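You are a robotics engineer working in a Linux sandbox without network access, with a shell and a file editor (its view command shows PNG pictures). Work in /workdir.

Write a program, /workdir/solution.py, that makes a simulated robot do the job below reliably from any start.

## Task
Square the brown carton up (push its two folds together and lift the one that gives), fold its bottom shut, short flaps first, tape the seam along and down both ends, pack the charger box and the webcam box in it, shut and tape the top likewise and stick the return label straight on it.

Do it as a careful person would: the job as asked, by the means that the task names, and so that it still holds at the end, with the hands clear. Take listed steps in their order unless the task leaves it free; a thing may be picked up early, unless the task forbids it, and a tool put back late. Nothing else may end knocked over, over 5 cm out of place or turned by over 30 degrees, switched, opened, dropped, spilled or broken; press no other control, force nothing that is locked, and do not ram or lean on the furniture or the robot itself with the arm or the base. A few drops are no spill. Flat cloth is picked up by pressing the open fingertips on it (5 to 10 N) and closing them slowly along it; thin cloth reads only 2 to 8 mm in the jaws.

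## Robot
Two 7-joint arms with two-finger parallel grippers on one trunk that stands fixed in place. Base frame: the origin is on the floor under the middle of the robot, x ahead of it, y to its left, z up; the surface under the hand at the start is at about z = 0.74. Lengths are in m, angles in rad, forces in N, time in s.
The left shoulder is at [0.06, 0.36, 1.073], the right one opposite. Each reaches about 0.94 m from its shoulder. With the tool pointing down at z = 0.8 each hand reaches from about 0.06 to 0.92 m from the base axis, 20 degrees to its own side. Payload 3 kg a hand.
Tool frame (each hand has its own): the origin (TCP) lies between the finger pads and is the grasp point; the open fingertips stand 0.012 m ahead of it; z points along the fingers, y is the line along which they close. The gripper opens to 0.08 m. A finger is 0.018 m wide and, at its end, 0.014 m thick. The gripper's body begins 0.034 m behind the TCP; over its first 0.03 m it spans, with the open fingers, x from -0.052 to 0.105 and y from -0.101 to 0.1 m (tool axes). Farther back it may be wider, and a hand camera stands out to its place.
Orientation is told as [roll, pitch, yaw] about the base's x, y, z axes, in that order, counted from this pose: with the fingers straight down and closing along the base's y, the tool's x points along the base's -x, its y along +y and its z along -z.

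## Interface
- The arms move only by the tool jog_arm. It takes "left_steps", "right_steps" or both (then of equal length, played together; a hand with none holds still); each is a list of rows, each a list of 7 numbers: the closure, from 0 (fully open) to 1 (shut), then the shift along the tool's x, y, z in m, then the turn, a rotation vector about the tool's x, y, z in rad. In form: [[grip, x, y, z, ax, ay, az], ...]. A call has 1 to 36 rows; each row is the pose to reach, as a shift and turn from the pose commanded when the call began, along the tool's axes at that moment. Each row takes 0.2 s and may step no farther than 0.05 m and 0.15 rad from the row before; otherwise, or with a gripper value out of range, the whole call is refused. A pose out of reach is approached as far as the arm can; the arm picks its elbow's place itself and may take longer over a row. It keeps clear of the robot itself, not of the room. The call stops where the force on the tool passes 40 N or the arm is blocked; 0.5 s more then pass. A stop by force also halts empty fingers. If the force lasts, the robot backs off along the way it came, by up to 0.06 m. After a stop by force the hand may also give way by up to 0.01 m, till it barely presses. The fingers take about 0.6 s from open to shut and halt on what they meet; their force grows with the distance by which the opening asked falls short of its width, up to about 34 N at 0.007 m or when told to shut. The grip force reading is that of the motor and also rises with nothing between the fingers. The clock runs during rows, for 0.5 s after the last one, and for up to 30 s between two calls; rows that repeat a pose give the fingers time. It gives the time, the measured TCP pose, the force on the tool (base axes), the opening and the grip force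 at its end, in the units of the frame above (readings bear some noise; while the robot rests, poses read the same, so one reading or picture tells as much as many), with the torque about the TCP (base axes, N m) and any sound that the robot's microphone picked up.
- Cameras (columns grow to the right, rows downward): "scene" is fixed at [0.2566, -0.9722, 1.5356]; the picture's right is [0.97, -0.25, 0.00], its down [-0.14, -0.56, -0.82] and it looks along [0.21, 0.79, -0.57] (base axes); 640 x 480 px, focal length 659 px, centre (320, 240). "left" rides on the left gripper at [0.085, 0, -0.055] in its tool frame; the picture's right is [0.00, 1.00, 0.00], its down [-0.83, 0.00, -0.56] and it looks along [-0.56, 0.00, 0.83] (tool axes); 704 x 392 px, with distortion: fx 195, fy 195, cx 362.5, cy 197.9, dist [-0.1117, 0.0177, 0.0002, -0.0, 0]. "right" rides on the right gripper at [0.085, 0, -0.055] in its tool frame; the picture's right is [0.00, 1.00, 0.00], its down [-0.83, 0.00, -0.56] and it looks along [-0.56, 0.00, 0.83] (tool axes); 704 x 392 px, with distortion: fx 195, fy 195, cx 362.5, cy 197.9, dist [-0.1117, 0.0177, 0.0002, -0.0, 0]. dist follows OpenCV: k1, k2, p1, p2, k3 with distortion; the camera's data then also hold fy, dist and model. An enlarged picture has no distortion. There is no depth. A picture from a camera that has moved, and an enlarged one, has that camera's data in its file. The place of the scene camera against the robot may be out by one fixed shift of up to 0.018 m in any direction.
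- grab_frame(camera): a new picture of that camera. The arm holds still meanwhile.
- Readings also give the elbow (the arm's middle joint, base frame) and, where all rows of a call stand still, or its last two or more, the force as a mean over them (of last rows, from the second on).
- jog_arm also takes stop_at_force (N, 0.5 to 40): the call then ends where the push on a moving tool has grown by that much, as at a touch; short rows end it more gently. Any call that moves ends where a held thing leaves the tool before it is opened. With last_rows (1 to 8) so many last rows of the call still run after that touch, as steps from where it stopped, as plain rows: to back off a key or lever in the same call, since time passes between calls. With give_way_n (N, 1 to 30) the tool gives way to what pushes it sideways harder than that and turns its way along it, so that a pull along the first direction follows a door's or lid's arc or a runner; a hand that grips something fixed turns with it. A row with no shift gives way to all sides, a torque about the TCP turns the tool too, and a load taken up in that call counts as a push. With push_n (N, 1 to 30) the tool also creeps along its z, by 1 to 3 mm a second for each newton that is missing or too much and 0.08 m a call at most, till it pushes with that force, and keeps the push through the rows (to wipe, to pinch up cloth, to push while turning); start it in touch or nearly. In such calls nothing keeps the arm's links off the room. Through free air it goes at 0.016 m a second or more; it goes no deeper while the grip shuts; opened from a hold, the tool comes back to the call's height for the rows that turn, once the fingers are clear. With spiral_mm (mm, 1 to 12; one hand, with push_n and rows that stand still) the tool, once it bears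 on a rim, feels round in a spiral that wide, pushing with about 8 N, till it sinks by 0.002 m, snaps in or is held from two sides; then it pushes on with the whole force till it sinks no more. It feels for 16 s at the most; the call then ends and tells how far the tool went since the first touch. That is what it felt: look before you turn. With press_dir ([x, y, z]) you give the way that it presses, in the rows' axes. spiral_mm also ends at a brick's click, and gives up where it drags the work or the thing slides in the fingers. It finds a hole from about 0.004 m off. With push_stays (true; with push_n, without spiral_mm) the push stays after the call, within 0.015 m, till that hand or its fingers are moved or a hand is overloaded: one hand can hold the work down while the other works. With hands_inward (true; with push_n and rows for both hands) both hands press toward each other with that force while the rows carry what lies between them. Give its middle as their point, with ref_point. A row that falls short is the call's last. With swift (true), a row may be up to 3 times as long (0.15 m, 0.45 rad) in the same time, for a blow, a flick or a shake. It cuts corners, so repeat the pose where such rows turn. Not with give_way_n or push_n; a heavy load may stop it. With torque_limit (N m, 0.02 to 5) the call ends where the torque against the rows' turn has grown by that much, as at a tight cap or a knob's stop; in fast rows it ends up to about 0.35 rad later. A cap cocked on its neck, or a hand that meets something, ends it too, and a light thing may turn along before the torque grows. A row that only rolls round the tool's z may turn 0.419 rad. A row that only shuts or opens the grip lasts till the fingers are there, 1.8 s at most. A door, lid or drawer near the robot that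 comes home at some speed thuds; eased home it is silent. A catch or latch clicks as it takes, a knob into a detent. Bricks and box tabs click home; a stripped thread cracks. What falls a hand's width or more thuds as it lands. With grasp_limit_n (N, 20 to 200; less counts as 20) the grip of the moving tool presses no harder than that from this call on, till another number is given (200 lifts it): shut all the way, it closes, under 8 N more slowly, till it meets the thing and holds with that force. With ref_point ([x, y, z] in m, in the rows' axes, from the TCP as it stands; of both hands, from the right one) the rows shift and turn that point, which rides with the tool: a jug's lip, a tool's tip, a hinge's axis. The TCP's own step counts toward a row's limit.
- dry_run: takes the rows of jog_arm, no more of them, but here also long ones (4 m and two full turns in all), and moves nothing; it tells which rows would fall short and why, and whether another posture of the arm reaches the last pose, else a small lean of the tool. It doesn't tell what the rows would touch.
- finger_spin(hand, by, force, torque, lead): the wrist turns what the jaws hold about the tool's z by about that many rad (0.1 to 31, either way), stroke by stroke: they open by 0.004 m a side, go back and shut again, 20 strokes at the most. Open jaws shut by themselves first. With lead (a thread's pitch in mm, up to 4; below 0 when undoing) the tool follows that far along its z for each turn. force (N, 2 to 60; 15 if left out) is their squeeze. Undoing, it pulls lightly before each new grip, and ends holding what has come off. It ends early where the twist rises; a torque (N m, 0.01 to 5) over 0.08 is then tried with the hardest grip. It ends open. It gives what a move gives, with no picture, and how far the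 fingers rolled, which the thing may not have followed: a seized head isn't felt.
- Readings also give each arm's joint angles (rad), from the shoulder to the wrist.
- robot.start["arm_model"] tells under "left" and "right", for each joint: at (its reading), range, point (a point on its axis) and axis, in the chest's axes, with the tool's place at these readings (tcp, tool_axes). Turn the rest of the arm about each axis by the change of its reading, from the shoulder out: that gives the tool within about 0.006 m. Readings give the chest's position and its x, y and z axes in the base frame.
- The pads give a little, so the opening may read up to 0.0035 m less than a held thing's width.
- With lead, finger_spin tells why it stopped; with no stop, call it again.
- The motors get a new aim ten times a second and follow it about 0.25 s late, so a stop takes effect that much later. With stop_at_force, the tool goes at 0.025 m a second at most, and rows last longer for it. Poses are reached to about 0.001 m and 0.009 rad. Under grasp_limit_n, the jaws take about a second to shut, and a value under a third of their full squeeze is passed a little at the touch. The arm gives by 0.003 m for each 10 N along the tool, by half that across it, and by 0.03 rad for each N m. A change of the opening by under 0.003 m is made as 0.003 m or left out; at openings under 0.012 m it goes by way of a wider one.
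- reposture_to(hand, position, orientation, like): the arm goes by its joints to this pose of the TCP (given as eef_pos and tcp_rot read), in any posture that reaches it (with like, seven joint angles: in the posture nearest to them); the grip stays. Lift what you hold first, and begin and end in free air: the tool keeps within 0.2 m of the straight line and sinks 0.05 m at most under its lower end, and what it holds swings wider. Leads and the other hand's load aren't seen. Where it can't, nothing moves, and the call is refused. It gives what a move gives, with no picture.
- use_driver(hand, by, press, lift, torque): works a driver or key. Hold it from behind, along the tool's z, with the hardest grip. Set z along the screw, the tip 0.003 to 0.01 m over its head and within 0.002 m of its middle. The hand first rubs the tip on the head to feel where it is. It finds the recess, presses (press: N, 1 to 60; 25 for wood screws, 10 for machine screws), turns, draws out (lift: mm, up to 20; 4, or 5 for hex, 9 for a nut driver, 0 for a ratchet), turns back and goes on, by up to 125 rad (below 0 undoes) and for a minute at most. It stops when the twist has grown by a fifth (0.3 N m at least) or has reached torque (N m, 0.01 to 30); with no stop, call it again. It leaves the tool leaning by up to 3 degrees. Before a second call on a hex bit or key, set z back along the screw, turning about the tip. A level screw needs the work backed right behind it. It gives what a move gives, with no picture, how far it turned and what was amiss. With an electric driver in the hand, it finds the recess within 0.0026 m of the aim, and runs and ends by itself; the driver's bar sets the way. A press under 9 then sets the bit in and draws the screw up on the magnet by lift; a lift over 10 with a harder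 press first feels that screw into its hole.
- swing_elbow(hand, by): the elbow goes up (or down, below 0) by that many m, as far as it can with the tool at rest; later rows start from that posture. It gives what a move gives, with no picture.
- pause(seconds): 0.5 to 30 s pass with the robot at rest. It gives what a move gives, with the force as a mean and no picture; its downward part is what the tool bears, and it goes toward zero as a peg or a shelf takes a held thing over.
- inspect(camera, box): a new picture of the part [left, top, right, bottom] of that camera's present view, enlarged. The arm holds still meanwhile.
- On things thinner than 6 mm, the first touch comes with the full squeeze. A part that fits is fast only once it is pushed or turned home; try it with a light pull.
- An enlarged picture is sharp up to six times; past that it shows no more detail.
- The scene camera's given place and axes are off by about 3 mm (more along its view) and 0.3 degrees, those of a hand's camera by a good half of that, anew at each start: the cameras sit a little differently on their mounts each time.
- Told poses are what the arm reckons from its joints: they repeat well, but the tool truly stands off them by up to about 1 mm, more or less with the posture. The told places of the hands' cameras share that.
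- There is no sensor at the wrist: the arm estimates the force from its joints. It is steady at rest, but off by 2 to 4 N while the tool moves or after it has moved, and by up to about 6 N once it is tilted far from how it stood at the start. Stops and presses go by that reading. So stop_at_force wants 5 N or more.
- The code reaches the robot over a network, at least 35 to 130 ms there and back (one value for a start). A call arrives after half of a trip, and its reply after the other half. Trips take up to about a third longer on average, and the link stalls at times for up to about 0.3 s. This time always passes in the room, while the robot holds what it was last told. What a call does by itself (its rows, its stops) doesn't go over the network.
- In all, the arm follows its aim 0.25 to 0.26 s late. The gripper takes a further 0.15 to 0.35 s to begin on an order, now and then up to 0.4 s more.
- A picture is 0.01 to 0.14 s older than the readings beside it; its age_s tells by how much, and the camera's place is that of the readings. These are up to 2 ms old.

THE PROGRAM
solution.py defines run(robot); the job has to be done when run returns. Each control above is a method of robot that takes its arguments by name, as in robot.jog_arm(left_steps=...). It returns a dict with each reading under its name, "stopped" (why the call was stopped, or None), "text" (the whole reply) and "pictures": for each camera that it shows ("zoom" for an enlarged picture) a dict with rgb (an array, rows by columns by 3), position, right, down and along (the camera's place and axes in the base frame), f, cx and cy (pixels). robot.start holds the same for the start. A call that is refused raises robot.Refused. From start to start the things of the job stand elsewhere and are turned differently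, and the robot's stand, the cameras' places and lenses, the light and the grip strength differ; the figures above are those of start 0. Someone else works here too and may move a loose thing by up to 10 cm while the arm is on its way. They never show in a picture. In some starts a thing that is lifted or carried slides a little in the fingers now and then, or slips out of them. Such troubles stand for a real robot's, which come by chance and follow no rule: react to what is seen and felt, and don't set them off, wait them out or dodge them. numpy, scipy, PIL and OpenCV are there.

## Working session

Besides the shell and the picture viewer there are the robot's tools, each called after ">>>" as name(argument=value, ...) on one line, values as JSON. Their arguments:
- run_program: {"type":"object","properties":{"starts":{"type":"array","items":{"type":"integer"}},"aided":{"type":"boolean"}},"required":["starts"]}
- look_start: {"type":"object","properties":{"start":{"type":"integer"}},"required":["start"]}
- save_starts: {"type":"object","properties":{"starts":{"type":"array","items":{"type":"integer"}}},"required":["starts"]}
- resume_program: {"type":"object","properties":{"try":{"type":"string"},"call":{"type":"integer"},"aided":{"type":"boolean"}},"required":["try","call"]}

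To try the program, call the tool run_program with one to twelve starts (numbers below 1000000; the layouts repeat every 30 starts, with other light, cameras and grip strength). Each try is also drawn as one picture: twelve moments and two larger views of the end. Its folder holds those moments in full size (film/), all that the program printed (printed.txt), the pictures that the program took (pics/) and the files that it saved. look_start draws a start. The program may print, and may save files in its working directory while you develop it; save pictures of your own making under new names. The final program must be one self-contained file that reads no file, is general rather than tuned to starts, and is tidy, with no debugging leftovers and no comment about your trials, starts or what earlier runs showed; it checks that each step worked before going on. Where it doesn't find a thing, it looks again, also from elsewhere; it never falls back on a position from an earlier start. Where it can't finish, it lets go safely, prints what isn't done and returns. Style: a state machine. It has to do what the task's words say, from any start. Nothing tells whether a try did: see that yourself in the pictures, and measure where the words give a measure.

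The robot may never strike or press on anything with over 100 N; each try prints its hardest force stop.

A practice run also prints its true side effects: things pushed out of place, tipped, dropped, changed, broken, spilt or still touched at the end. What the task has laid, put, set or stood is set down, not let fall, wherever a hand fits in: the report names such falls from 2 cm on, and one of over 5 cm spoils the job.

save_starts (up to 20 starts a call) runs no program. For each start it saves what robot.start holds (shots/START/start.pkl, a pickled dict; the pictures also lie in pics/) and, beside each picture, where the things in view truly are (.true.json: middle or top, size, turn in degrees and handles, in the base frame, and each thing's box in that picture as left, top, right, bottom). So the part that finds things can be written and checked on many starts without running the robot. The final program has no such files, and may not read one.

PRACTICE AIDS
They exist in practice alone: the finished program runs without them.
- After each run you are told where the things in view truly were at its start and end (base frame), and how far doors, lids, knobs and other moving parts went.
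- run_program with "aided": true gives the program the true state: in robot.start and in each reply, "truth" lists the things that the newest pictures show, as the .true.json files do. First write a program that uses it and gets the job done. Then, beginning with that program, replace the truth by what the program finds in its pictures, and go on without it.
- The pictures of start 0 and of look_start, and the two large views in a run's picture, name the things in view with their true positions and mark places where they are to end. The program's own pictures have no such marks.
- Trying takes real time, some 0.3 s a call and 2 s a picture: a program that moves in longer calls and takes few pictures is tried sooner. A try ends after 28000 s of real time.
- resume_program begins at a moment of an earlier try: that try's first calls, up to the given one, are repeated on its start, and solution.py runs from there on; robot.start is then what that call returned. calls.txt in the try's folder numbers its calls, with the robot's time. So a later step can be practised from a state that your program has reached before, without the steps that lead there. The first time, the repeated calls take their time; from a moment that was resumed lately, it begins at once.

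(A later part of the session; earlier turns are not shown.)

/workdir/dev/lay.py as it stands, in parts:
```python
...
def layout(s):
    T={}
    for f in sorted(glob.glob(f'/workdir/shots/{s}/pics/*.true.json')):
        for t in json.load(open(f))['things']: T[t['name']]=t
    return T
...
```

```bash
cd /workdir; head -20 runs/032_start16/printed.txt | cut -c1-330; ls runs/032_start16/*.png; cat dev/mont.py; python dev/mont.py tmp/m.png 3 0.8 $(ls runs/032_start16/0*.png | head -12)
```

```text
[ 0.442  -0.1205  0.7945] [0.5       0.8660254 0.       ]
w 0.0496 [ 1.8 -2.  -3.6]
[7] z0.14: [0.509, -0.159, 0.792] y-120.0 t88 bbf=88 btf=-53 bw=90 fbf=88 ftf=-50 lbf=90 ltf=0 lw=90 rbf=90 rtf=-0 rw=90 | FL[-0.7, -0.9, -1.9] FR[0.6, 1.5, -0.1] ('webcam box', [0.443, -0.12, 0.863], 150.0, 0)
[8] z0.11: [0.509, -0.159, 0.792] y-120.0 t88 bbf=88 btf=-53 bw=90 fbf=88 ftf=-50 lbf=90 ltf=0 lw=90 rbf=90 rtf=-0 rw=90 | FL[1.1, -0.1, -0.7] FR[0.7, 1.4, -0.1] ('webcam box', [0.444, -0.119, 0.833], 150.0, 0)
[9] z0.095: [0.509, -0.159, 0.792] y-120.0 t88 bbf=88 btf=-53 bw=90 fbf=88 ftf=-50 lbf=90 ltf=0 lw=90 rbf=90 rtf=-0 rw=90 | FL[-0.1, 0.6, -1.5] FR[0.7, 1.5, -0.1] ('webcam box', [0.443, -0.12, 0.818], 150.0, 0)
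[10] z0.09: [0.509, -0.159, 0.792] y-120.0 t88 bbf=88 btf=-53 bw=90 fbf=88 ftf=-50 lbf=90 ltf=0 lw=90 rbf=90 rtf=-0 rw=90 | FL[1.0, -1.3, -2.0] FR[0.7, 1.5, 0.0] ('webcam box', [0.443, -0.12, 0.812], 150.0, 0)
[11] z0.086: [0.509, -0.159, 0.792] y-120.0 t88 bbf=88 btf=-53 bw=90 fbf=88 ftf=-50 lbf=90 ltf=0 lw=90 rbf=90 rtf=-0 rw=90 | FL[0.7, -1.6, -1.8] FR[0.6, 1.5, 0.0] ('webcam box', [0.443, -0.12, 0.808], 150.0, 0)
[12] z0.083: [0.509, -0.159, 0.792] y-120.0 t88 bbf=88 btf=-53 bw=90 fbf=88 ftf=-50 lbf=90 ltf=0 lw=90 rbf=90 rtf=-0 rw=90 | FL[1.9, -0.8, -2.3] FR[0.7, 1.5, -0.1] ('webcam box', [0.443, -0.12, 0.806], 150.0, 0)
[14] z0.08: [0.508, -0.159, 0.793] y-120.0 t89 bbf=88 btf=-53 bw=90 fbf=88 ftf=-50 lbf=90 ltf=0 lw=90 rbf=90 rtf=-0 rw=90 | FL[2.1, -0.4, -1.5] FR[0.7, 1.5, -0.1] ('webcam box', [0.443, -0.12, 0.802], 150.0, 0)
[16] rel: [0.509, -0.159, 0.792] y-120.0 t88 bbf=88 btf=-53 bw=90 ftf=-50 lbf=90 ltf=0 lw=90 rbf=90 rtf=-0 rw=90 | FL[2.2, -0.6, -0.7] FR[0.7, 1.5, 0.0] ('webcam box', [0.444, -0.121, 0.801], 150.0, 2)
None
[18] out: [0.509, -0.159, 0.792] y-120.0 t88 bbf=88 btf=-53 bw=90 fbf=88 ftf=-50 lbf=90 ltf=0 lw=90 rbf=90 rtf=-0 rw=90 | FL[0.2, -2.2, -3.9] FR[0.1, 0.9, 0.4] ('webcam box', [0.444, -0.121, 0.801], 150.0, 2)
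[20]  t=392.5 
   l: p=[0.5479, 0.0394, 0.9054] r=[-0.084, -0.026, -0.785] F=[0.6, 0.1, -1.7] T=[0.2, 0.2, -0.12] w=0.0796 g=0.0 q=[-0.311, 0.517, 0.908, 2.079, -0.456, 0.777, 0.077] 
   r: p=[0.3573, -0.2926, 0.9055] r=[0.082, -0.021, -0.265] F=[-1.4, 1.3, 0.7] T=[-0.14, -0.17, 0.08] w=0.0798 g=0.1 q=[-0.618, -0.719, 1.051, 2.971, 1.019, 0.812, -0.23]
[21] s0: [0.509, -0.159, 0.792] y-120.0 t88 bbf=88 btf=-53 bw=90 fbf=88 ftf=-50 lbf=90 ltf=0 lw=90 rbf=90 rtf=-0 rw=90 | FL[0.6, 0.1, -1.7] FR[-1.4, 1.3, 0.7]
[22] s0.055: [0.511, -0.157, 0.794] y-120.0 t89 bbf=88 btf=-53 bw=90 fbf=88 ftf=-50 lbf=90 ltf=20 lw=90 rbf=90 rtf=18 rw=90 | FL[4.2, 5.6, -2.0] FR[-0.5, -3.8, -2.8]
[24] s0.045: [0.513, -0.159, 0.795] y-120.0 t90 bbf=88 btf=-53 bw=90 fbf=88 ftf=-50 lbf=90 ltf=42 lw=90 rbf=90 rtf=41 rw=90 | FL[3.9, 3.8, -0.8] FR[-3.4, -4.2, -0.2]
[25] s0.02: [0.513, -0.159, 0.795] y-120.0 t90 bbf=88 btf=-53 bw=90 fbf=88 ftf=-50 lbf=90 ltf=64 lw=90 rbf=90 rtf=63 rw=90 | FL[0.0, -2.8, 3.0] FR[1.4, 2.9, 7.0]
[26] s0: [0.513, -0.159, 0.795] y-120.0 t90 bbf=88 btf=-53 bw=90 fbf=88 ftf=-50 lbf=90 ltf=87 lw=90 rbf=90 rtf=89 rw=90 | FL[-1.2, -2.1, 6.0] FR[1.2, 3.8, 7.5]
runs/032_start16/013_z0.08.png
runs/032_start16/014_in.png
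runs/032_start16/017_out.png
runs/032_start16/020_s0.png
runs/032_start16/023_s0.045.png
runs/032_start16/028_s-0.028.png
runs/032_start16/032_s_free.png
runs/032_start16/037_l0.png
runs/032_start16/039_l1.png
runs/032_start16/043_l90.png
runs/032_start16/046_l_free.png
runs/032_start16/051_hold.png
runs/032_start16/film.png
import sys,cv2,numpy as np
# usage: mont.py out cols scale files...   (suffix @r rotates by 180)
out=sys.argv[1]; cols=int(sys.argv[2]); sc=float(sys.argv[3]); ims=[]
for f in sys.argv[4:]:
    r=f.endswith('@r'); f=f[:-2] if r else f
    im=cv2.imread(f)
    if r: im=im[::-1,::-1].copy()
    im=cv2.resize(im,None,fx=sc,fy=sc,interpolation=cv2.INTER_AREA if sc<1 else cv2.INTER_CUBIC)
    cv2.putText(im,f.split('/')[-1][:-4],(4,16),0,0.55,(0,255,255),2)
    ims.append(im)
H=max(i.shape[0] for i in ims); W=max(i.shape[1] for i in ims)
rows=(len(ims)+cols-1)//cols
M=np.zeros((rows*H,cols*W,3),np.uint8)
for k,i in enumerate(ims): M[k//cols*H:k//cols*H+i.shape[0],k%cols*W:k%cols*W+i.shape[1]]=i
cv2.imwrite(out,M)
```

View /workdir/tmp/m.png

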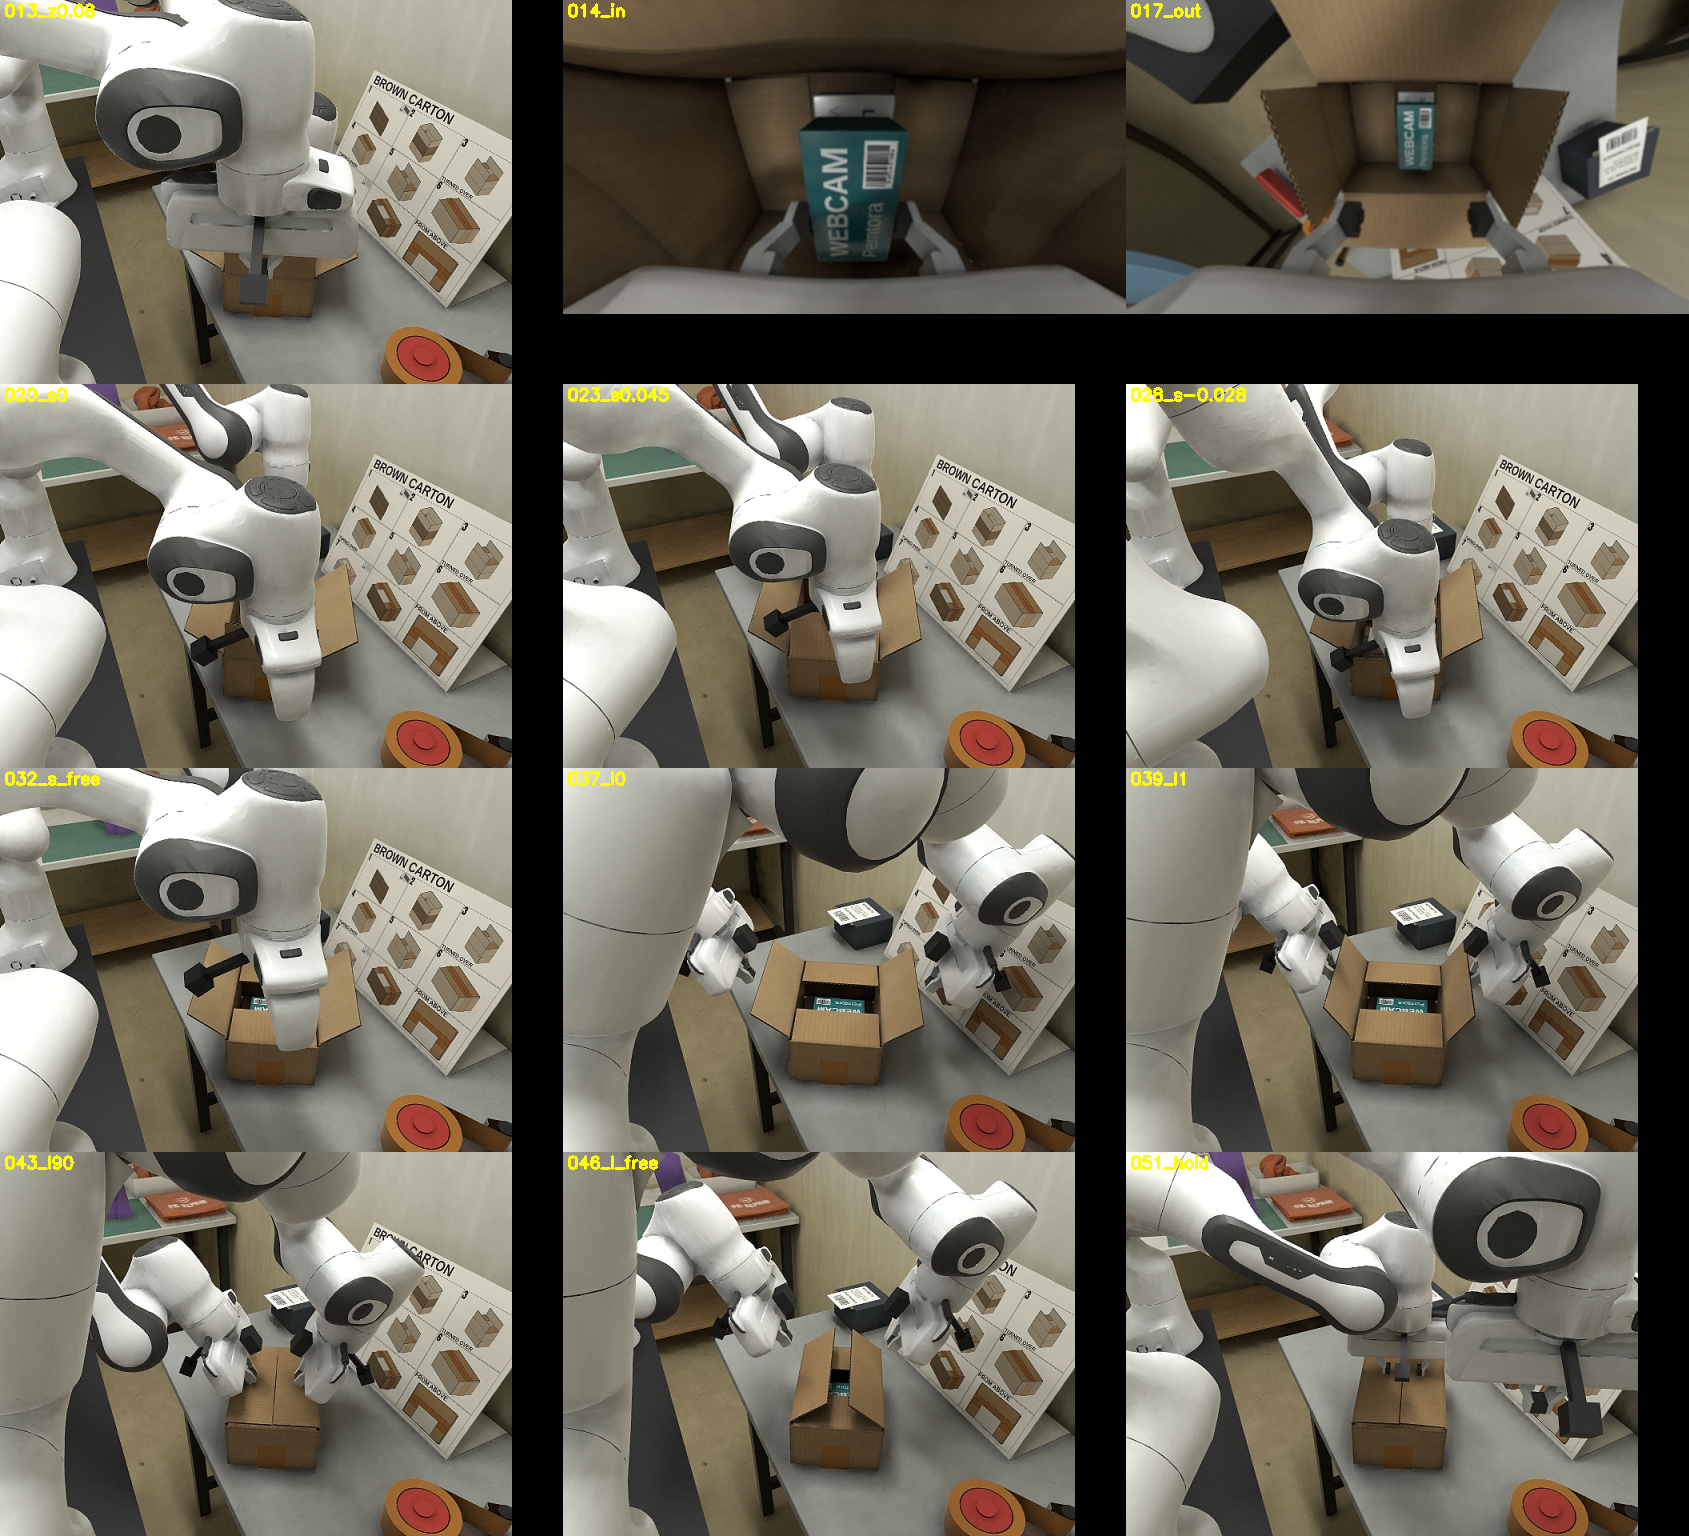

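```bash
cd /workdir; tail -1 runs/032_start16/calls.txt; for r in 023 024 025 026 027 028; do ls runs/${r}_start16 | head -30 | tr '\n' ' '; echo; done; cat runs/027_start16/solution.py 2>/dev/null | tail -30; tail -40 runs/027_start16/printed.txt | cut -c1-200
```

```text
254 458.1 s grab_frame
009_above.png 010_aboveL.png 012_pre.png 021_pressed.png calls.txt film film.png pics printed.txt solution.py 
010_half.png 012_lifted.png calls.txt film film.png pics printed.txt solution.py 
002_away.png 007_-0.08,0.012,40.png 018_end.png 020_off.png 022_off2.png 023_off2.png calls.txt film film.png pics printed.txt solution.py 
001_l.png 003_away.png 005_z.png 006_l.png calls.txt film film.png pics printed.txt solution.py 
020_off2.png 022_z.png calls.txt film film.png pics printed.txt solution.py 
018_put.png 021_endleft.png 023_endright.png calls.txt film film.png pics printed.txt solution.py 
    g.move(right=[(p-0.15*R[:,2],R,0.3),(p-0.05*R[:,2],)])
    g.move(right=(p,),step=0.02)
    g.move(right=(None,None,1.0))
    g.move(right=(p+0.03*Z,),step=0.01)
    g.move(right=(p+0.25*Z,))
def tst(g,tag,pic=None):
    hd=g.last.get('heard')
    if pic: g.snap(pic,f'{g.n:03d}_{tag}')
    T=things(g.last); f=T.get('front',{})
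    print(f"[{g.n}] {tag} {f.get('centre')} {f.get('yaw')} R{g.last['right_wrist_force']} L{g.last['left_wrist_force']}",hd or '')
def repost(g,h,p,R,like):
    rep=g.take(g.r.reposture_to(hand=h,position=[float(x) for x in p],orientation=[float(x) for x in Rot.from_matrix(R@DOWN).as_euler('xyz')],like=[float(x) for x in like]))
    g.cmd[h]=g.pose(h) if rep['stopped'] else (p,R)
    if rep['stopped']: print('STOPPED repost',rep['stopped'])
def run(robot):
    g=Rig(robot); g.grip['left']=0.38
    c=V(0.439,-0.119,0.9205); a=V(0.5,0.866,0); t=-a; DL=15; f=np.cross(a,Z)
    gp=lambda s,z,b: gunpose(c+s*a+z*Z,t,b,0.04,DL)
    g.cmd['right']=gp(0.062,0.011,-10)
    p,R=g.cmd['left']
    g.move(left=[(p-0.12*f+0.02*Z,),(V(0.3,0.1,1.0),)],step=0.03)
    for s,z,b in ((0.03,0.0105,0),(0.0,0.010,10),(-0.04,0.009,25),(-0.08,0.008,35)):
        g.move(right=gp(s,z,b),step=0.005,turn=0.05); tst(g,f'{s},{z},{b}')
    h=c+0.07*a+0.012*Z
    g.move(left=[(h+0.06*Z,R),(h+0.01*Z,)]); g.move(left=(h-0.002*Z,),step=0.004); tst(g,'hold')
    for s,z,b in ((-0.105,0.007,48),(-0.114,0.005,50),(-0.119,0.0,50),(-0.120,-0.015,50),(-0.120,-0.03,50),(-0.120,-0.05,50),(-0.120,-0.06,50),(-0.120,-0.06,44),(-0.120,-0.06,38),(-0.121,-0.06,32),(-0.124,-0.06,26)):
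        g.move(right=gp(s,z,b),step=0.005,turn=0.05); tst(g,f'{s},{z},{b}')
    g.move(right=gp(-0.16,-0.06,26),step=0.005,turn=0.05); tst(g,'off')
    g.move(right=gp(-0.25,0.15,20),step=0.02,turn=0.05); tst(g,'off2','scene')
    zoom_at(g,'scene',c-0.11*a-0.03*Z,0.3,'z')
[2] 0.03,0.0105,0 [0.372, -0.081, 0.866] -120.0 R[2.0, 4.9, 3.1] L[1.9, -0.7, -1.7] rip, rip
[3] 0.0,0.01,10 [0.372, -0.081, 0.866] -120.0 R[1.9, 6.8, 2.4] L[1.6, -1.8, -1.4] rip
[4] -0.04,0.009,25 [0.372, -0.081, 0.866] -120.0 R[2.5, 4.8, -1.3] L[0.9, -1.6, -0.4] rip, rip
[5] -0.08,0.008,35 [0.372, -0.081, 0.866] -120.0 R[1.3, 5.9, 1.8] L[0.6, -1.2, -0.6] rip, rip, rip
[7] hold [0.373, -0.082, 0.866] -120.0 R[0.7, 3.7, 0.3] L[-1.7, 0.0, 8.5] 
[8] -0.105,0.007,48 [0.374, -0.082, 0.866] -120.0 R[1.4, 3.7, -2.6] L[-0.2, -0.8, 7.0] rip
[9] -0.114,0.005,50 [0.374, -0.082, 0.866] -120.0 R[-0.9, 3.5, 1.8] L[-0.3, -0.7, 7.6] 
[10] -0.119,0.0,50 [0.374, -0.082, 0.866] -120.0 R[1.1, -0.5, -0.6] L[-1.1, 1.2, 8.7] 
[11] -0.12,-0.015,50 [0.376, -0.079, 0.866] -120.0 R[0.3, 2.1, -6.9] L[2.9, 2.7, 8.5] 
[12] -0.12,-0.03,50 [0.376, -0.079, 0.866] -120.0 R[-0.1, 0.9, -6.7] L[2.6, 2.8, 8.9] 
[13] -0.12,-0.05,50 [0.376, -0.079, 0.866] -120.0 R[-0.1, 2.1, -8.2] L[2.5, 3.6, 8.6] 
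[14] -0.12,-0.06,50 [0.376, -0.079, 0.866] -120.0 R[-0.6, 1.5, -6.8] L[2.4, 2.8, 9.0] 
[15] -0.12,-0.06,44 [0.376, -0.079, 0.866] -120.0 R[-0.3, 1.4, -7.9] L[2.6, 2.2, 8.3] 
[16] -0.12,-0.06,38 [0.376, -0.079, 0.866] -120.0 R[-1.5, -0.4, -8.8] L[2.7, 2.6, 8.6] snap
[17] -0.121,-0.06,32 [0.376, -0.079, 0.866] -120.0 R[-5.2, -8.2, 2.3] L[2.9, 3.5, 8.4] 
[18] -0.124,-0.06,26 [0.376, -0.078, 0.866] -120.0 R[-4.7, -5.9, 2.0] L[3.5, 5.0, 7.5] 
[19] off [0.376, -0.079, 0.866] -120.0 R[0.1, 3.1, -7.5] L[2.2, 2.7, 8.4] 
[21] off2 [0.376, -0.079, 0.866] -120.0 R[1.8, 4.0, -7.5] L[2.0, 2.5, 8.6] 
```

```bash
cd /workdir; for r in 022 023 024; do echo == $r; sed -n '/^def run/,$p' runs/${r}_start16/solution.py; cut -c1-220 runs/${r}_start16/printed.txt; done
```

```text
== 022
def run(robot):
    g=Rig(robot); g.grip['left']=0.38
    c=V(0.439,-0.117,0.9205); a=V(0.5,0.866,0); t=-a; DL=15
    pickgun(g,V(0.413,-0.445,0.769),2,DL); tst(g,'picked','scene')
    gp=lambda s,z,b: gunpose(c+s*a+z*Z,t,b,0.04,DL)
    g.move(right=[(V(0.5,-0.35,1.15),rot(Z,60)@g.cmd['right'][1])],turn=0.1); g.show()
    p,R=gp(0.16,0.08,-20)
    g.move(right=[(p+V(0.1,-0.15,0.03),R)],turn=0.1); g.show()
    g.move(right=[(p,R)],turn=0.1); g.show(); tst(g,'above','scene'); tst(g,'aboveL','left'); tst(g,'aboveR','right')
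[6] picked [0.373, -0.079, 0.866] y-120.0 t90 bbf=90 btf=1 fbf=90 ftf=1 lbf=90 ltf=0 rbf=90 rtf=-0 FR[0.7, -0.5, -4.5] FL[-0.4, -0.5, 7.0] [] {} []
[7]  t=172.7 
   l: p=[0.4102, -0.1693, 0.9327] r=[-0.007, -0.002, 1.049] F=[-0.4, -0.5, 6.5] T=[0.19, 0.02, -0.02] w=0.049 g=0.1 q=[-1.107, -1.016, 1.813, 1.799, 1.054, 1.239, 1.44] 
   r: p=[0.4998, -0.3508, 1.1507] r=[0.0, -0.265, 1.082] F=[0.1, 0.6, -4.2] T=[-0.3, 0.13, 0.03] w=0.0219 g=34.0 q=[1.183, -0.922, -0.965, 2.327, -0.574, 1.262, -0.571]
[8]  t=176.4 
   l: p=[0.4102, -0.1693, 0.9327] r=[-0.007, -0.002, 1.051] F=[-0.6, 0.3, 7.2] T=[0.15, 0.0, -0.02] w=0.0492 g=0.1 q=[-1.105, -1.016, 1.813, 1.801, 1.054, 1.239, 1.442] 
   r: p=[0.5989, -0.1689, 1.1806] r=[0.171, 0.748, 0.169] F=[0.5, 2.9, -4.1] T=[-0.39, 0.26, 0.14] w=0.0219 g=34.0 q=[2.855, -1.03, -1.738, 0.771, -0.45, 2.417, 0.757]
[9]  t=177.9 
   l: p=[0.4102, -0.1693, 0.9327] r=[-0.007, -0.002, 1.051] F=[-0.7, 0.0, 6.3] T=[0.14, 0.05, 0.02] w=0.0492 g=0.1 q=[-1.105, -1.016, 1.813, 1.801, 1.054, 1.239, 1.442] 
   r: p=[0.5981, -0.1663, 1.1798] r=[0.168, 0.754, 0.157] F=[0.9, 2.4, -4.7] T=[-0.33, 0.23, -0.03] w=0.0219 g=34.1 q=[2.855, -1.063, -1.674, 0.766, -0.492, 2.426, 0.801]
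[10] above [0.373, -0.079, 0.866] y-120.0 t90 bbf=90 btf=1 fbf=90 ftf=1 lbf=90 ltf=0 rbf=90 rtf=-0 FR[0.9, 2.4, -4.7] FL[-0.7, 0.0, 6.3] [] {} []
[11] aboveL [0.373, -0.079, 0.866] y-120.0 t90 bbf=90 btf=1 fbf=90 ftf=1 lbf=90 ltf=0 rbf=90 rtf=-0 FR[0.9, 2.4, -4.7] FL[-0.7, 0.0, 6.3] [] {} []
[12] aboveR [0.373, -0.079, 0.866] y-120.0 t90 bbf=90 btf=1 fbf=90 ftf=1 lbf=90 rbf=90 rtf=-0 FR[0.9, 2.4, -4.7] FL[-0.7, 0.0, 6.3] [] {} []
== 023
def run(robot):
    g=Rig(robot); g.grip['left']=0.38
    c=V(0.439,-0.117,0.9205); a=V(0.5,0.866,0); t=-a; DL=15
    pickgun(g,V(0.413,-0.445,0.769),2,DL); tst(g,'picked')
    gp=lambda s,z,b: gunpose(c+s*a+z*Z,t,b,0.04,DL)
    g.move(right=[(V(0.5,-0.38,1.15),rot(Z,40)@g.cmd['right'][1])],turn=0.1)
    p,R=gp(0.15,0.06,-5)
    g.move(right=[(V(0.6,-0.28,1.18),R)],turn=0.1); g.show()
    g.move(right=[(p+V(0.06,-0.06,0.0),R)],turn=0.1); g.show()
    g.move(right=[(p,R)],turn=0.1); g.show(); tst(g,'above','scene'); tst(g,'aboveL','left')
    g.move(right=gp(0.14,-0.05,-10),step=0.02); g.show(); tst(g,'pre','left')
    for k in range(12):
        s=0.132-0.0015*k
        g.move(right=gp(s,-0.05,-10),hold=1); tst(g,f'press{s:.4f}')
        if g.force('right')@a>5: break
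    tst(g,'pressed','scene')
[5] picked [0.373, -0.079, 0.866] y-120.0 t90 bbf=90 btf=1 fbf=90 ftf=1 lbf=90 rbf=90 rtf=-0 FR[0.4, 0.4, -3.9] FL[0.2, -0.3, 6.9] [] {} []
[7]  t=177.1 
   l: p=[0.4103, -0.1693, 0.9327] r=[-0.007, -0.002, 1.051] F=[1.9, -1.3, 7.5] T=[0.36, 0.36, -0.12] w=0.0492 g=0.1 q=[-1.107, -1.016, 1.813, 1.799, 1.054, 1.239, 1.442] 
   r: p=[0.6002, -0.2811, 1.18] r=[-0.302, 1.299, -0.812] F=[0.9, 2.8, -7.5] T=[0.08, 0.27, -0.04] w=0.0219 g=33.8 q=[2.602, -0.958, -2.203, 0.915, 0.401, 2.433, 1.285]
STOPPED 8 stopped in row 3 (right hand): the arm was blocked; the commanded pose is now the measured one
[8]  t=178.1 
   l: p=[0.4108, -0.1695, 0.9357] r=[-0.007, -0.002, 1.049] F=[1.0, -1.8, 6.3] T=[0.31, 0.29, -0.26] w=0.0496 g=0.9 q=[-1.107, -1.012, 1.81, 1.796, 1.051, 1.243, 1.443] 
   r: p=[0.6009, -0.2556, 1.1787] r=[-0.316, 1.297, -0.827] F=[0.9, 3.5, -8.2] T=[0.19, 0.26, -0.01] w=0.0219 g=34.0 q=[2.639, -0.934, -2.239, 0.944, 0.435, 2.391, 1.281]
[9]  t=181.2 
   l: p=[0.4111, -0.1697, 0.9356] r=[-0.007, -0.002, 1.049] F=[2.2, -1.6, 7.5] T=[0.3, 0.36, -0.12] w=0.0496 g=0.3 q=[-1.107, -1.012, 1.81, 1.796, 1.051, 1.243, 1.443] 
   r: p=[0.5403, 0.0561, 1.1699] r=[-0.316, 1.295, -0.841] F=[0.5, 3.5, -7.1] T=[0.06, 0.13, 0.1] w=0.0219 g=34.4 q=[2.852, -1.265, -1.609, 1.182, 0.045, 1.747, 1.696]
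[10] above [0.374, -0.079, 0.866] y-120.0 t90 bbf=86 btf=2 fbf=86 lbf=90 rbf=90 rtf=-0 FR[0.5, 3.5, -7.1] FL[2.2, -1.6, 7.5] [] {} ['the right wrist leant on something, up to 88 N', 'the right wrist leant on something, u
[11] aboveL [0.374, -0.079, 0.866] y-120.0 t90 bbf=86 btf=2 fbf=86 lbf=90 rbf=90 rtf=-0 FR[0.5, 3.5, -7.1] FL[2.2, -1.6, 7.5] [] {} ['the right wrist leant on something, up to 88 N', 'the right wrist leant on something, 
[12]  t=183.4 
   l: p=[0.4111, -0.1697, 0.9356] r=[-0.007, -0.002, 1.049] F=[2.2, -1.7, 7.5] T=[0.32, 0.35, -0.15] w=0.0496 g=0.8 q=[-1.107, -1.012, 1.81, 1.796, 1.051, 1.243, 1.443] 
   r: p=[0.5441, 0.0616, 1.0538] r=[-0.607, 1.26, -1.122] F=[-0.4, 3.2, -7.2] T=[0.06, 0.18, 0.01] w=0.0219 g=34.1 q=[2.852, -1.468, -1.613, 1.229, -0.145, 1.709, 1.71]
[13] pre [0.374, -0.079, 0.866] y-120.0 t90 bbf=86 btf=2 fbf=87 lbf=90 rbf=90 rtf=-0 FR[-0.4, 3.2, -7.2] FL[2.2, -1.7, 7.5] [] {} ['the right wrist leant on something, up to 88 N', 'the right wrist leant on something, up
[14] press0.1320 [0.374, -0.079, 0.866] y-120.0 t90 bbf=86 btf=2 fbf=86 lbf=90 rbf=90 rtf=-0 FR[0.5, 3.6, -6.8] FL[1.8, -1.6, 7.5] [] {} ['the right wrist leant on something, up to 88 N', 'the right wrist leant on someth
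[15] press0.1305 [0.374, -0.079, 0.866] y-120.0 t90 bbf=86 btf=2 fbf=86 lbf=90 rbf=90 rtf=-0 FR[1.2, 4.3, -7.0] FL[2.0, -1.9, 7.3] [] {} ['the right wrist leant on something, up to 88 N', 'the right wrist leant on someth
[16] press0.1290 [0.374, -0.079, 0.866] y-120.0 t90 bbf=86 btf=2 fbf=86 lbf=90 rbf=90 rtf=-0 FR[0.9, 3.5, -7.9] FL[2.0, -1.5, 7.4] [] {} ['the right wrist leant on something, up to 88 N', 'the right wrist leant on someth
[17] press0.1275 [0.374, -0.079, 0.866] y-120.0 t90 bbf=86 btf=2 fbf=86 lbf=90 rbf=90 rtf=-0 FR[0.5, 3.8, -7.2] FL[2.0, -1.9, 7.4] [] {} ['the right wrist leant on something, up to 88 N', 'the right wrist leant on someth
[18] press0.1260 [0.374, -0.079, 0.866] y-120.0 t90 bbf=86 btf=2 fbf=86 lbf=90 rbf=90 rtf=-0 FR[1.4, 4.1, -8.4] FL[1.8, -1.9, 7.3] [] {} ['the right wrist leant on something, up to 88 N', 'the right wrist leant on someth
[19] press0.1245 [0.374, -0.079, 0.866] y-120.0 t90 bbf=86 btf=2 fbf=86 lbf=90 rbf=90 rtf=-0 FR[1.3, 4.5, -8.1] FL[2.0, -1.6, 7.5] [] {} ['the right wrist leant on something, up to 88 N', 'the right wrist leant on someth
[20] press0.1230 [0.374, -0.079, 0.866] y-120.0 t90 bbf=86 btf=2 fbf=86 lbf=90 rbf=90 rtf=-0 FR[2.3, 3.8, -8.2] FL[1.9, -1.8, 7.4] [] {} ['the right wrist leant on something, up to 88 N', 'the right wrist leant on someth
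[21] press0.1215 [0.374, -0.079, 0.866] y-120.0 t90 bbf=86 btf=2 fbf=86 lbf=90 rbf=90 rtf=-0 FR[2.7, 5.7, -7.4] FL[1.9, -1.7, 7.5] [] {} ['the right wrist leant on something, up to 88 N', 'the right wrist leant on someth
[22] pressed [0.374, -0.079, 0.866] y-120.0 t90 bbf=86 btf=2 fbf=86 lbf=90 rbf=90 rtf=-0 FR[2.7, 5.7, -7.4] FL[1.9, -1.7, 7.5] [] {} ['the right wrist leant on something, up to 88 N', 'the right wrist leant on something,
== 024
def run(robot):
    g=Rig(robot); g.grip['left']=0.38
    c=V(0.439,-0.117,0.9205); a=V(0.5,0.866,0); t=-a; DL=15
    gp=lambda s,z,b: gunpose(c+s*a+z*Z,t,b,0.04,DL)
    print(g.last['text'][-600:])
    for s,z,b in ((0.120,-0.05,-10),(0.120,-0.04,-10),(0.120,-0.025,-10),(0.120,-0.01,-10),(0.120,0,-10),(0.117,0.008,-10),(0.110,0.0125,-10),(0.10,0.012,-10),(0.08,0.0115,-10),(0.06,0.011,-10)):
        g.move(right=gp(s,z,b),step=0.004); tst(g,f'{s},{z},{b}')
    tst(g,'half','scene')
    print(g.last['text'][-600:])
    p,R=g.cmd['left']
    g.move(left=(p+0.03*Z,),step=0.01); tst(g,'lifted','left')
taken
[1] 0.12,-0.05,-10 [0.374, -0.08, 0.866] y-120.0 t90 bbf=86 btf=2 fbf=86 FR[4.4, 7.5, -6.8][0.77, -0.14, 0.16] FL[1.7, -3.2, 7.2] [] {'heard': 'rip'}
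[2] 0.12,-0.04,-10 [0.374, -0.08, 0.866] y-120.0 t90 bbf=86 btf=2 fbf=86 FR[3.2, 6.5, -7.8][0.9, -0.16, 0.05] FL[1.7, -2.9, 7.4] [] {'heard': 'rip'}
[3] 0.12,-0.025,-10 [0.374, -0.08, 0.866] y-120.0 t90 bbf=86 btf=2 fbf=86 FR[4.2, 6.3, -7.1][0.76, -0.22, -0.04] FL[1.5, -2.8, 7.4] [] {'heard': 'rip'}
[4] 0.12,-0.01,-10 [0.374, -0.08, 0.866] y-120.0 t90 bbf=86 btf=2 fbf=86 FR[2.2, 7.4, -8.0][0.77, -0.13, 0.0] FL[1.6, -2.9, 7.4] [] {'heard': 'rip'}
[5] 0.12,0,-10 [0.374, -0.08, 0.866] y-120.0 t90 bbf=86 btf=2 fbf=86 FR[3.3, 5.1, -5.4][0.64, -0.25, -0.1] FL[1.1, -2.8, 7.6] [] {'heard': 'rip'}
[6] 0.117,0.008,-10 [0.374, -0.08, 0.866] y-120.0 t90 bbf=86 btf=2 fbf=86 FR[1.5, 4.6, -8.4][0.45, 0.12, 0.07] FL[1.4, -2.7, 7.3] [] {'heard': 'rip'}
[7] 0.11,0.0125,-10 [0.373, -0.081, 0.866] y-120.0 t90 bbf=87 btf=2 fbf=88 FR[1.8, 5.3, -5.5][0.45, 0.19, 0.12] FL[1.8, -2.9, 5.3] [] {'heard': 'rip'}
[8] 0.1,0.012,-10 [0.372, -0.081, 0.866] y-120.0 t90 bbf=88 btf=1 fbf=88 FR[1.7, 4.1, -1.1][-0.04, 0.53, 0.18] FL[2.0, -2.5, 5.0] [] {'heard': 'rip'}
[9] 0.08,0.0115,-10 [0.372, -0.081, 0.866] y-120.0 t90 bbf=88 btf=1 fbf=88 FR[1.8, 4.3, -0.3][-0.12, 0.41, 0.21] FL[1.9, -2.6, 5.0] [] {'heard': 'rip'}
[10] 0.06,0.011,-10 [0.372, -0.081, 0.866] y-120.0 t90 bbf=88 btf=1 fbf=88 FR[0.7, 4.8, -1.3][-0.13, 0.43, 0.14] FL[1.8, -2.9, 4.9] [] {'heard': 'rip'}
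[11] half [0.372, -0.081, 0.866] y-120.0 t90 bbf=88 btf=1 fbf=88 FR[0.7, 4.8, -1.3][-0.13, 0.43, 0.14] FL[1.8, -2.9, 4.9] [] {'heard': 'rip'}
taken
[13] lifted [0.372, -0.081, 0.866] y-120.0 t90 bbf=88 btf=1 fbf=88 FR[0.7, 4.6, -1.3][-0.16, 0.43, 0.13] FL[-0.3, -0.2, -2.5] [] {'heard': 'rip'}
```

```bash
cd /workdir; cat dev/lay.py; python - <<'EOF'
import json,glob,pickle,numpy as np
for s in range(30):
    f=glob.glob(f'shots/{s}/pics/*scene.true.json')[0]
    T={}
    for f in glob.glob(f'shots/{s}/pics/*.true.json'):
        for t in json.load(open(f))['things']: T[t['name']]=t
    st=pickle.load(open(f'shots/{s}/start.pkl','rb'))
    o=f'{s:2d} '
    for k,n in (('carton leaflet','L'),('brown carton','C'),('tape gun','G'),('charger box','ch'),('webcam box','w'),('return label','lb')):
        t=T.get(k) or next((v for kk,v in T.items() if k.split()[-1] in kk and k=='tape gun'),None)
        o+=f"{n}({t['centre'][0]:.2f},{t['centre'][1]:.2f},{t['yaw']:.0f}) " if t else f'{n}(--) '
    print(o, np.round(st['pictures']['scene']['position'],2), st['chest position'], T['brown carton']['centre'][2])
EOF
```

```text
import json,glob,numpy as np
def layout(s):
    T={}
    for f in sorted(glob.glob(f'/workdir/shots/{s}/pics/*.true.json')):
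        for t in json.load(open(f))['things']: T[t['name']]=t
    return T
if __name__=='__main__':
  for s in range(30):
    T=layout(s)
    if 'brown carton' in T:
        F=T['brown carton']; yaw=F['yaw']; y=np.radians(yaw); a=-np.array([np.cos(y),np.sin(y)]); c=np.array(F['centre'][:2])-0.075*a
    else:
        W=T['brown carton back wall']; ax=np.array(W['axis'][:2]); a=np.array([ax[1],-ax[0]]); yaw=np.degrees(np.arctan2(-a[1],-a[0])); c=np.array(W['centre'][:2])+0.075*a
    f=np.array([a[1],-a[0]])
    o=f"{s:2d} mid={c[0]:.2f},{c[1]:5.2f} yaw={yaw+90:4.0f}"
    for n in ('charger box','webcam box','label feeder','red tape gun','carton leaflet'):
        if n in T:
            d=np.array(T[n]['centre'][:2])-c; o+=f" |{n.split()[0][:1]} {d@f:5.2f} {d@a:5.2f} {(T[n]['yaw']-yaw+180)%360-180:4.0f}"
        else: o+=' |'+' '*18
    print(o, T['red tape gun']['handles'][0][:2] if 'red tape gun' in T else '')
 0 L(0.81,-0.13,-90) C(0.50,-0.04,-69) G(--) ch(0.45,0.17,96) w(0.60,0.15,50) lb(0.72,0.17,-94)  [ 0.26 -0.97  1.54] [0.0, -0.0001, 1.073] 0.742
 1 L(0.75,-0.24,-90) C(0.51,-0.15,-92) G(--) ch(0.39,0.05,-104) w(0.57,0.07,10) lb(0.70,0.08,-101)  [ 0.14 -0.64  1.46] [0.0001, 0.0001, 1.073] 0.742
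 2 L(0.71,-0.23,-90) C(0.42,-0.15,-90) G(0.45,-0.53,2) ch(0.32,0.07,16) w(0.47,0.05,136) lb(0.60,0.09,-90)  [ 0.1  -0.79  1.4 ] [0.0002, -0.0001, 1.0729] 0.742
 3 L(0.76,-0.08,-90) C(0.51,-0.02,-101) G(0.50,-0.38,2) ch(0.37,0.23,146) w(0.53,0.27,-33) lb(0.65,0.23,-90)  [ 0.11 -0.59  1.42] [0.0, -0.0002, 1.073] 0.742
 4 L(0.71,-0.18,-91) C(0.46,-0.10,-95) G(0.45,-0.44,7) ch(0.35,0.11,99) w(0.51,0.12,-123) lb(0.62,0.13,-86)  [0.16 0.13 1.66] [0.0, 0.0001, 1.073] 0.742Traceback (most recent call last):
  File "<stdin>", line 12, in <module>
KeyError: 'brown carton'
```

```bash
cd /workdir/dev; python - <<'EOF'
import pickle,numpy as np
from lay import layout
for s in range(30):
    T=layout(s); st=pickle.load(open(f'/workdir/shots/{s}/start.pkl','rb'))
    if 'brown carton' in T:
        F=T['brown carton']; yaw=F['yaw']; y=np.radians(yaw); a=-np.array([np.cos(y),np.sin(y)]); c=np.array(F['centre'][:2])-0.075*a
    else:
        W=T['brown carton back wall']; ax=np.array(W['axis'][:2]); a=np.array([ax[1],-ax[0]]); yaw=np.degrees(np.arctan2(-a[1],-a[0])); c=np.array(W['centre'][:2])+0.075*a
    o=f'{s:2d} C({c[0]:.2f},{c[1]:.2f},{yaw+90:3.0f}) '
    for k,n in (('carton leaflet','L'),('red tape gun','G'),('charger box','ch'),('webcam box','w'),('return label','lb')):
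        t=T.get(k)
        p=(t['handles'][0] if n=='G' else t['centre']) if t else None
        o+=f"{n}({p[0]:.2f},{p[1]:.2f},{t['yaw']:.0f}) " if t else f'{n}(--) '
    print(o, np.round(st['pictures']['scene']['position'],2))
EOF
```

```text
 0 C(0.52,-0.11, 21) L(0.81,-0.13,-90) G(--) ch(0.45,0.17,96) w(0.60,0.15,50) lb(0.72,0.17,-94)  [ 0.26 -0.97  1.54]
 1 C(0.51,-0.22, -2) L(0.75,-0.24,-90) G(--) ch(0.39,0.05,-104) w(0.57,0.07,10) lb(0.70,0.08,-101)  [ 0.14 -0.64  1.46]
 2 C(0.42,-0.23,  0) L(0.71,-0.23,-90) G(0.36,-0.55,2) ch(0.32,0.07,16) w(0.47,0.05,136) lb(0.60,0.09,-90)  [ 0.1  -0.79  1.4 ]
 3 C(0.50,-0.09,-11) L(0.76,-0.08,-90) G(0.41,-0.40,2) ch(0.37,0.23,146) w(0.53,0.27,-33) lb(0.65,0.23,-90)  [ 0.11 -0.59  1.42]
 4 C(0.46,-0.18, -5) L(0.71,-0.18,-91) G(0.36,-0.47,7) ch(0.35,0.11,99) w(0.51,0.12,-123) lb(0.62,0.13,-86)  [0.16 0.13 1.66]
 5 C(0.39,-0.22, 15) L(0.70,-0.30,-88) G(0.35,-0.50,0) ch(0.34,0.06,79) w(0.48,0.07,-173) lb(0.61,0.08,-108)  [ 0.26 -0.76  1.49]
 6 C(0.53,-0.19, -3) L(0.76,-0.23,-89) G(--) ch(0.36,0.06,71) w(0.48,0.08,21) lb(0.63,0.07,-85)  [ 0.26 -0.74  1.46]
 7 C(0.49,-0.10,  5) L(0.81,-0.08,-91) G(0.45,-0.36,-8) ch(0.44,0.18,-161) w(0.62,0.21,-49) lb(0.76,0.22,-83)  [0.15 0.6  1.34]
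 8 C(0.54,-0.19, -1) L(0.76,-0.18,-90) G(0.42,-0.50,4) ch(0.37,0.10,99) w(0.56,0.12,-100) lb(0.71,0.11,-91)  [ 0.1  -0.69  1.36]
 9 C(0.44,-0.14, -6) L(0.71,-0.13,-90) G(0.36,-0.45,2) ch(0.35,0.16,-101) w(0.48,0.19,60) lb(0.60,0.18,-90)  [ 0.25 -0.64  1.46]
10 C(0.48,-0.21, 18) L(0.79,-0.18,-90) G(0.49,-0.51,4) ch(0.44,0.14,81) w(0.59,0.11,-170) lb(0.72,0.13,-87)  [ 0.11 -0.59  1.48]
11 C(0.47,-0.19, -5) L(0.70,-0.19,-89) G(0.35,-0.49,3) ch(0.35,0.09,42) w(0.51,0.09,-94) lb(0.61,0.11,-89)  [ 0.12 -0.97  1.66]
12 C(0.50,-0.24, -7) L(0.76,-0.28,-90) G(--) ch(0.39,0.12,-172) w(0.44,0.02,145) lb(0.56,0.08,-78)  [ 0.17 -0.73  1.49]
13 C(0.47,-0.23,  0) L(0.76,-0.23,-90) G(0.41,-0.55,2) ch(0.40,0.03,169) w(0.56,0.02,-90) lb(0.65,0.09,-90)  [ 0.03 -0.64  1.41]
14 C(0.48,-0.14, 17) L(0.76,-0.17,-89) G(0.40,-0.44,-2) ch(0.37,0.11,-171) w(0.56,0.16,96) lb(0.69,0.17,-84)  [ 0.3 -0.7  1.4]
15 C(0.44,-0.21,  1) L(0.70,-0.15,-92) G(--) ch(0.37,0.14,49) w(0.49,0.08,91) lb(0.56,0.14,-90)  [ 0.09 -0.59  1.54]
16 C(0.47,-0.13,  0) L(0.76,-0.13,-90) G(--) ch(0.39,0.17,-86) w(0.49,0.20,108) lb(0.65,0.18,-90)  [ 0.16 -0.65  1.37]
17 C(0.39,-0.14,  1) L(0.71,-0.13,-91) G(0.34,-0.43,4) ch(0.39,0.17,-79) w(0.48,0.14,79) lb(0.62,0.16,-78)  [ 0.11 -0.58  1.43]
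18 C(0.42,-0.13,  0) L(0.71,-0.13,-90) G(--) ch(0.33,0.20,-96) w(0.44,0.24,-172) lb(0.60,0.18,-90)  [ 0.04 -0.63  1.37]
19 C(0.41,-0.06,-10) L(0.70,-0.08,-89) G(--) ch(0.31,0.21,-83) w(0.44,0.20,129) lb(0.59,0.21,-83)  [ 0.07 -0.57  1.41]
20 C(0.40,-0.16, 11) L(0.71,-0.18,-90) G(0.36,-0.46,-9) ch(0.37,0.13,10) w(0.53,0.15,-106) lb(0.66,0.12,-80)  [0.19 0.52 1.44]
21 C(0.50,-0.19,-18) L(0.81,-0.19,-91) G(0.45,-0.48,-2) ch(0.47,0.13,64) w(0.61,0.10,172) lb(0.75,0.12,-82)  [ 0.27 -0.71  1.37]
22 C(0.46,-0.20,  6) L(0.76,-0.18,-90) G(--) ch(0.40,0.11,91) w(0.53,0.14,156) lb(0.65,0.12,-94)  [ 0.05 -0.63  1.42]
23 C(0.58,-0.11,-45) L(0.80,-0.35,-135) G(0.33,-0.32,-39) ch(0.73,0.17,-140) w(0.80,0.10,131) lb(0.85,-0.01,-140)  [0.72 0.57 1.51]
24 C(0.41,-0.13,-11) L(0.71,-0.12,-91) G(0.35,-0.41,-9) ch(0.32,0.16,-86) w(0.54,0.14,-39) lb(0.65,0.18,-86)  [ 0.27 -0.73  1.36]
25 C(0.38,-0.26,  8) L(0.68,-0.23,-95) G(0.37,-0.55,0) ch(0.31,0.07,120) w(0.49,0.05,167) lb(0.65,0.08,-91)  [ 0.01 -0.76  1.39]
26 C(0.47,-0.23,  0) L(0.76,-0.23,-90) G(0.41,-0.55,2) ch(0.49,0.02,-157) w(0.51,0.11,0) lb(0.65,0.09,-90)  [ 0.06 -0.63  1.41]
27 C(0.48,-0.11, 23) L(0.76,-0.14,-90) G(0.41,-0.42,13) ch(0.34,0.19,86) w(0.44,0.15,-80) lb(0.66,0.17,-76)  [ 0.25 -0.62  1.49]
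28 C(0.43,-0.19,  1) L(0.71,-0.18,-90) G(0.35,-0.49,-2) ch(0.32,0.09,-172) w(0.45,0.13,104) lb(0.58,0.12,-99)  [ 0.11 -0.69  1.47]
29 C(0.42,-0.18,  0) L(0.71,-0.18,-90) G(--) ch(0.34,0.12,-86) w(0.47,0.13,-57) lb(0.60,0.14,-90)  [ 0.14 -0.64  1.5 ]
```

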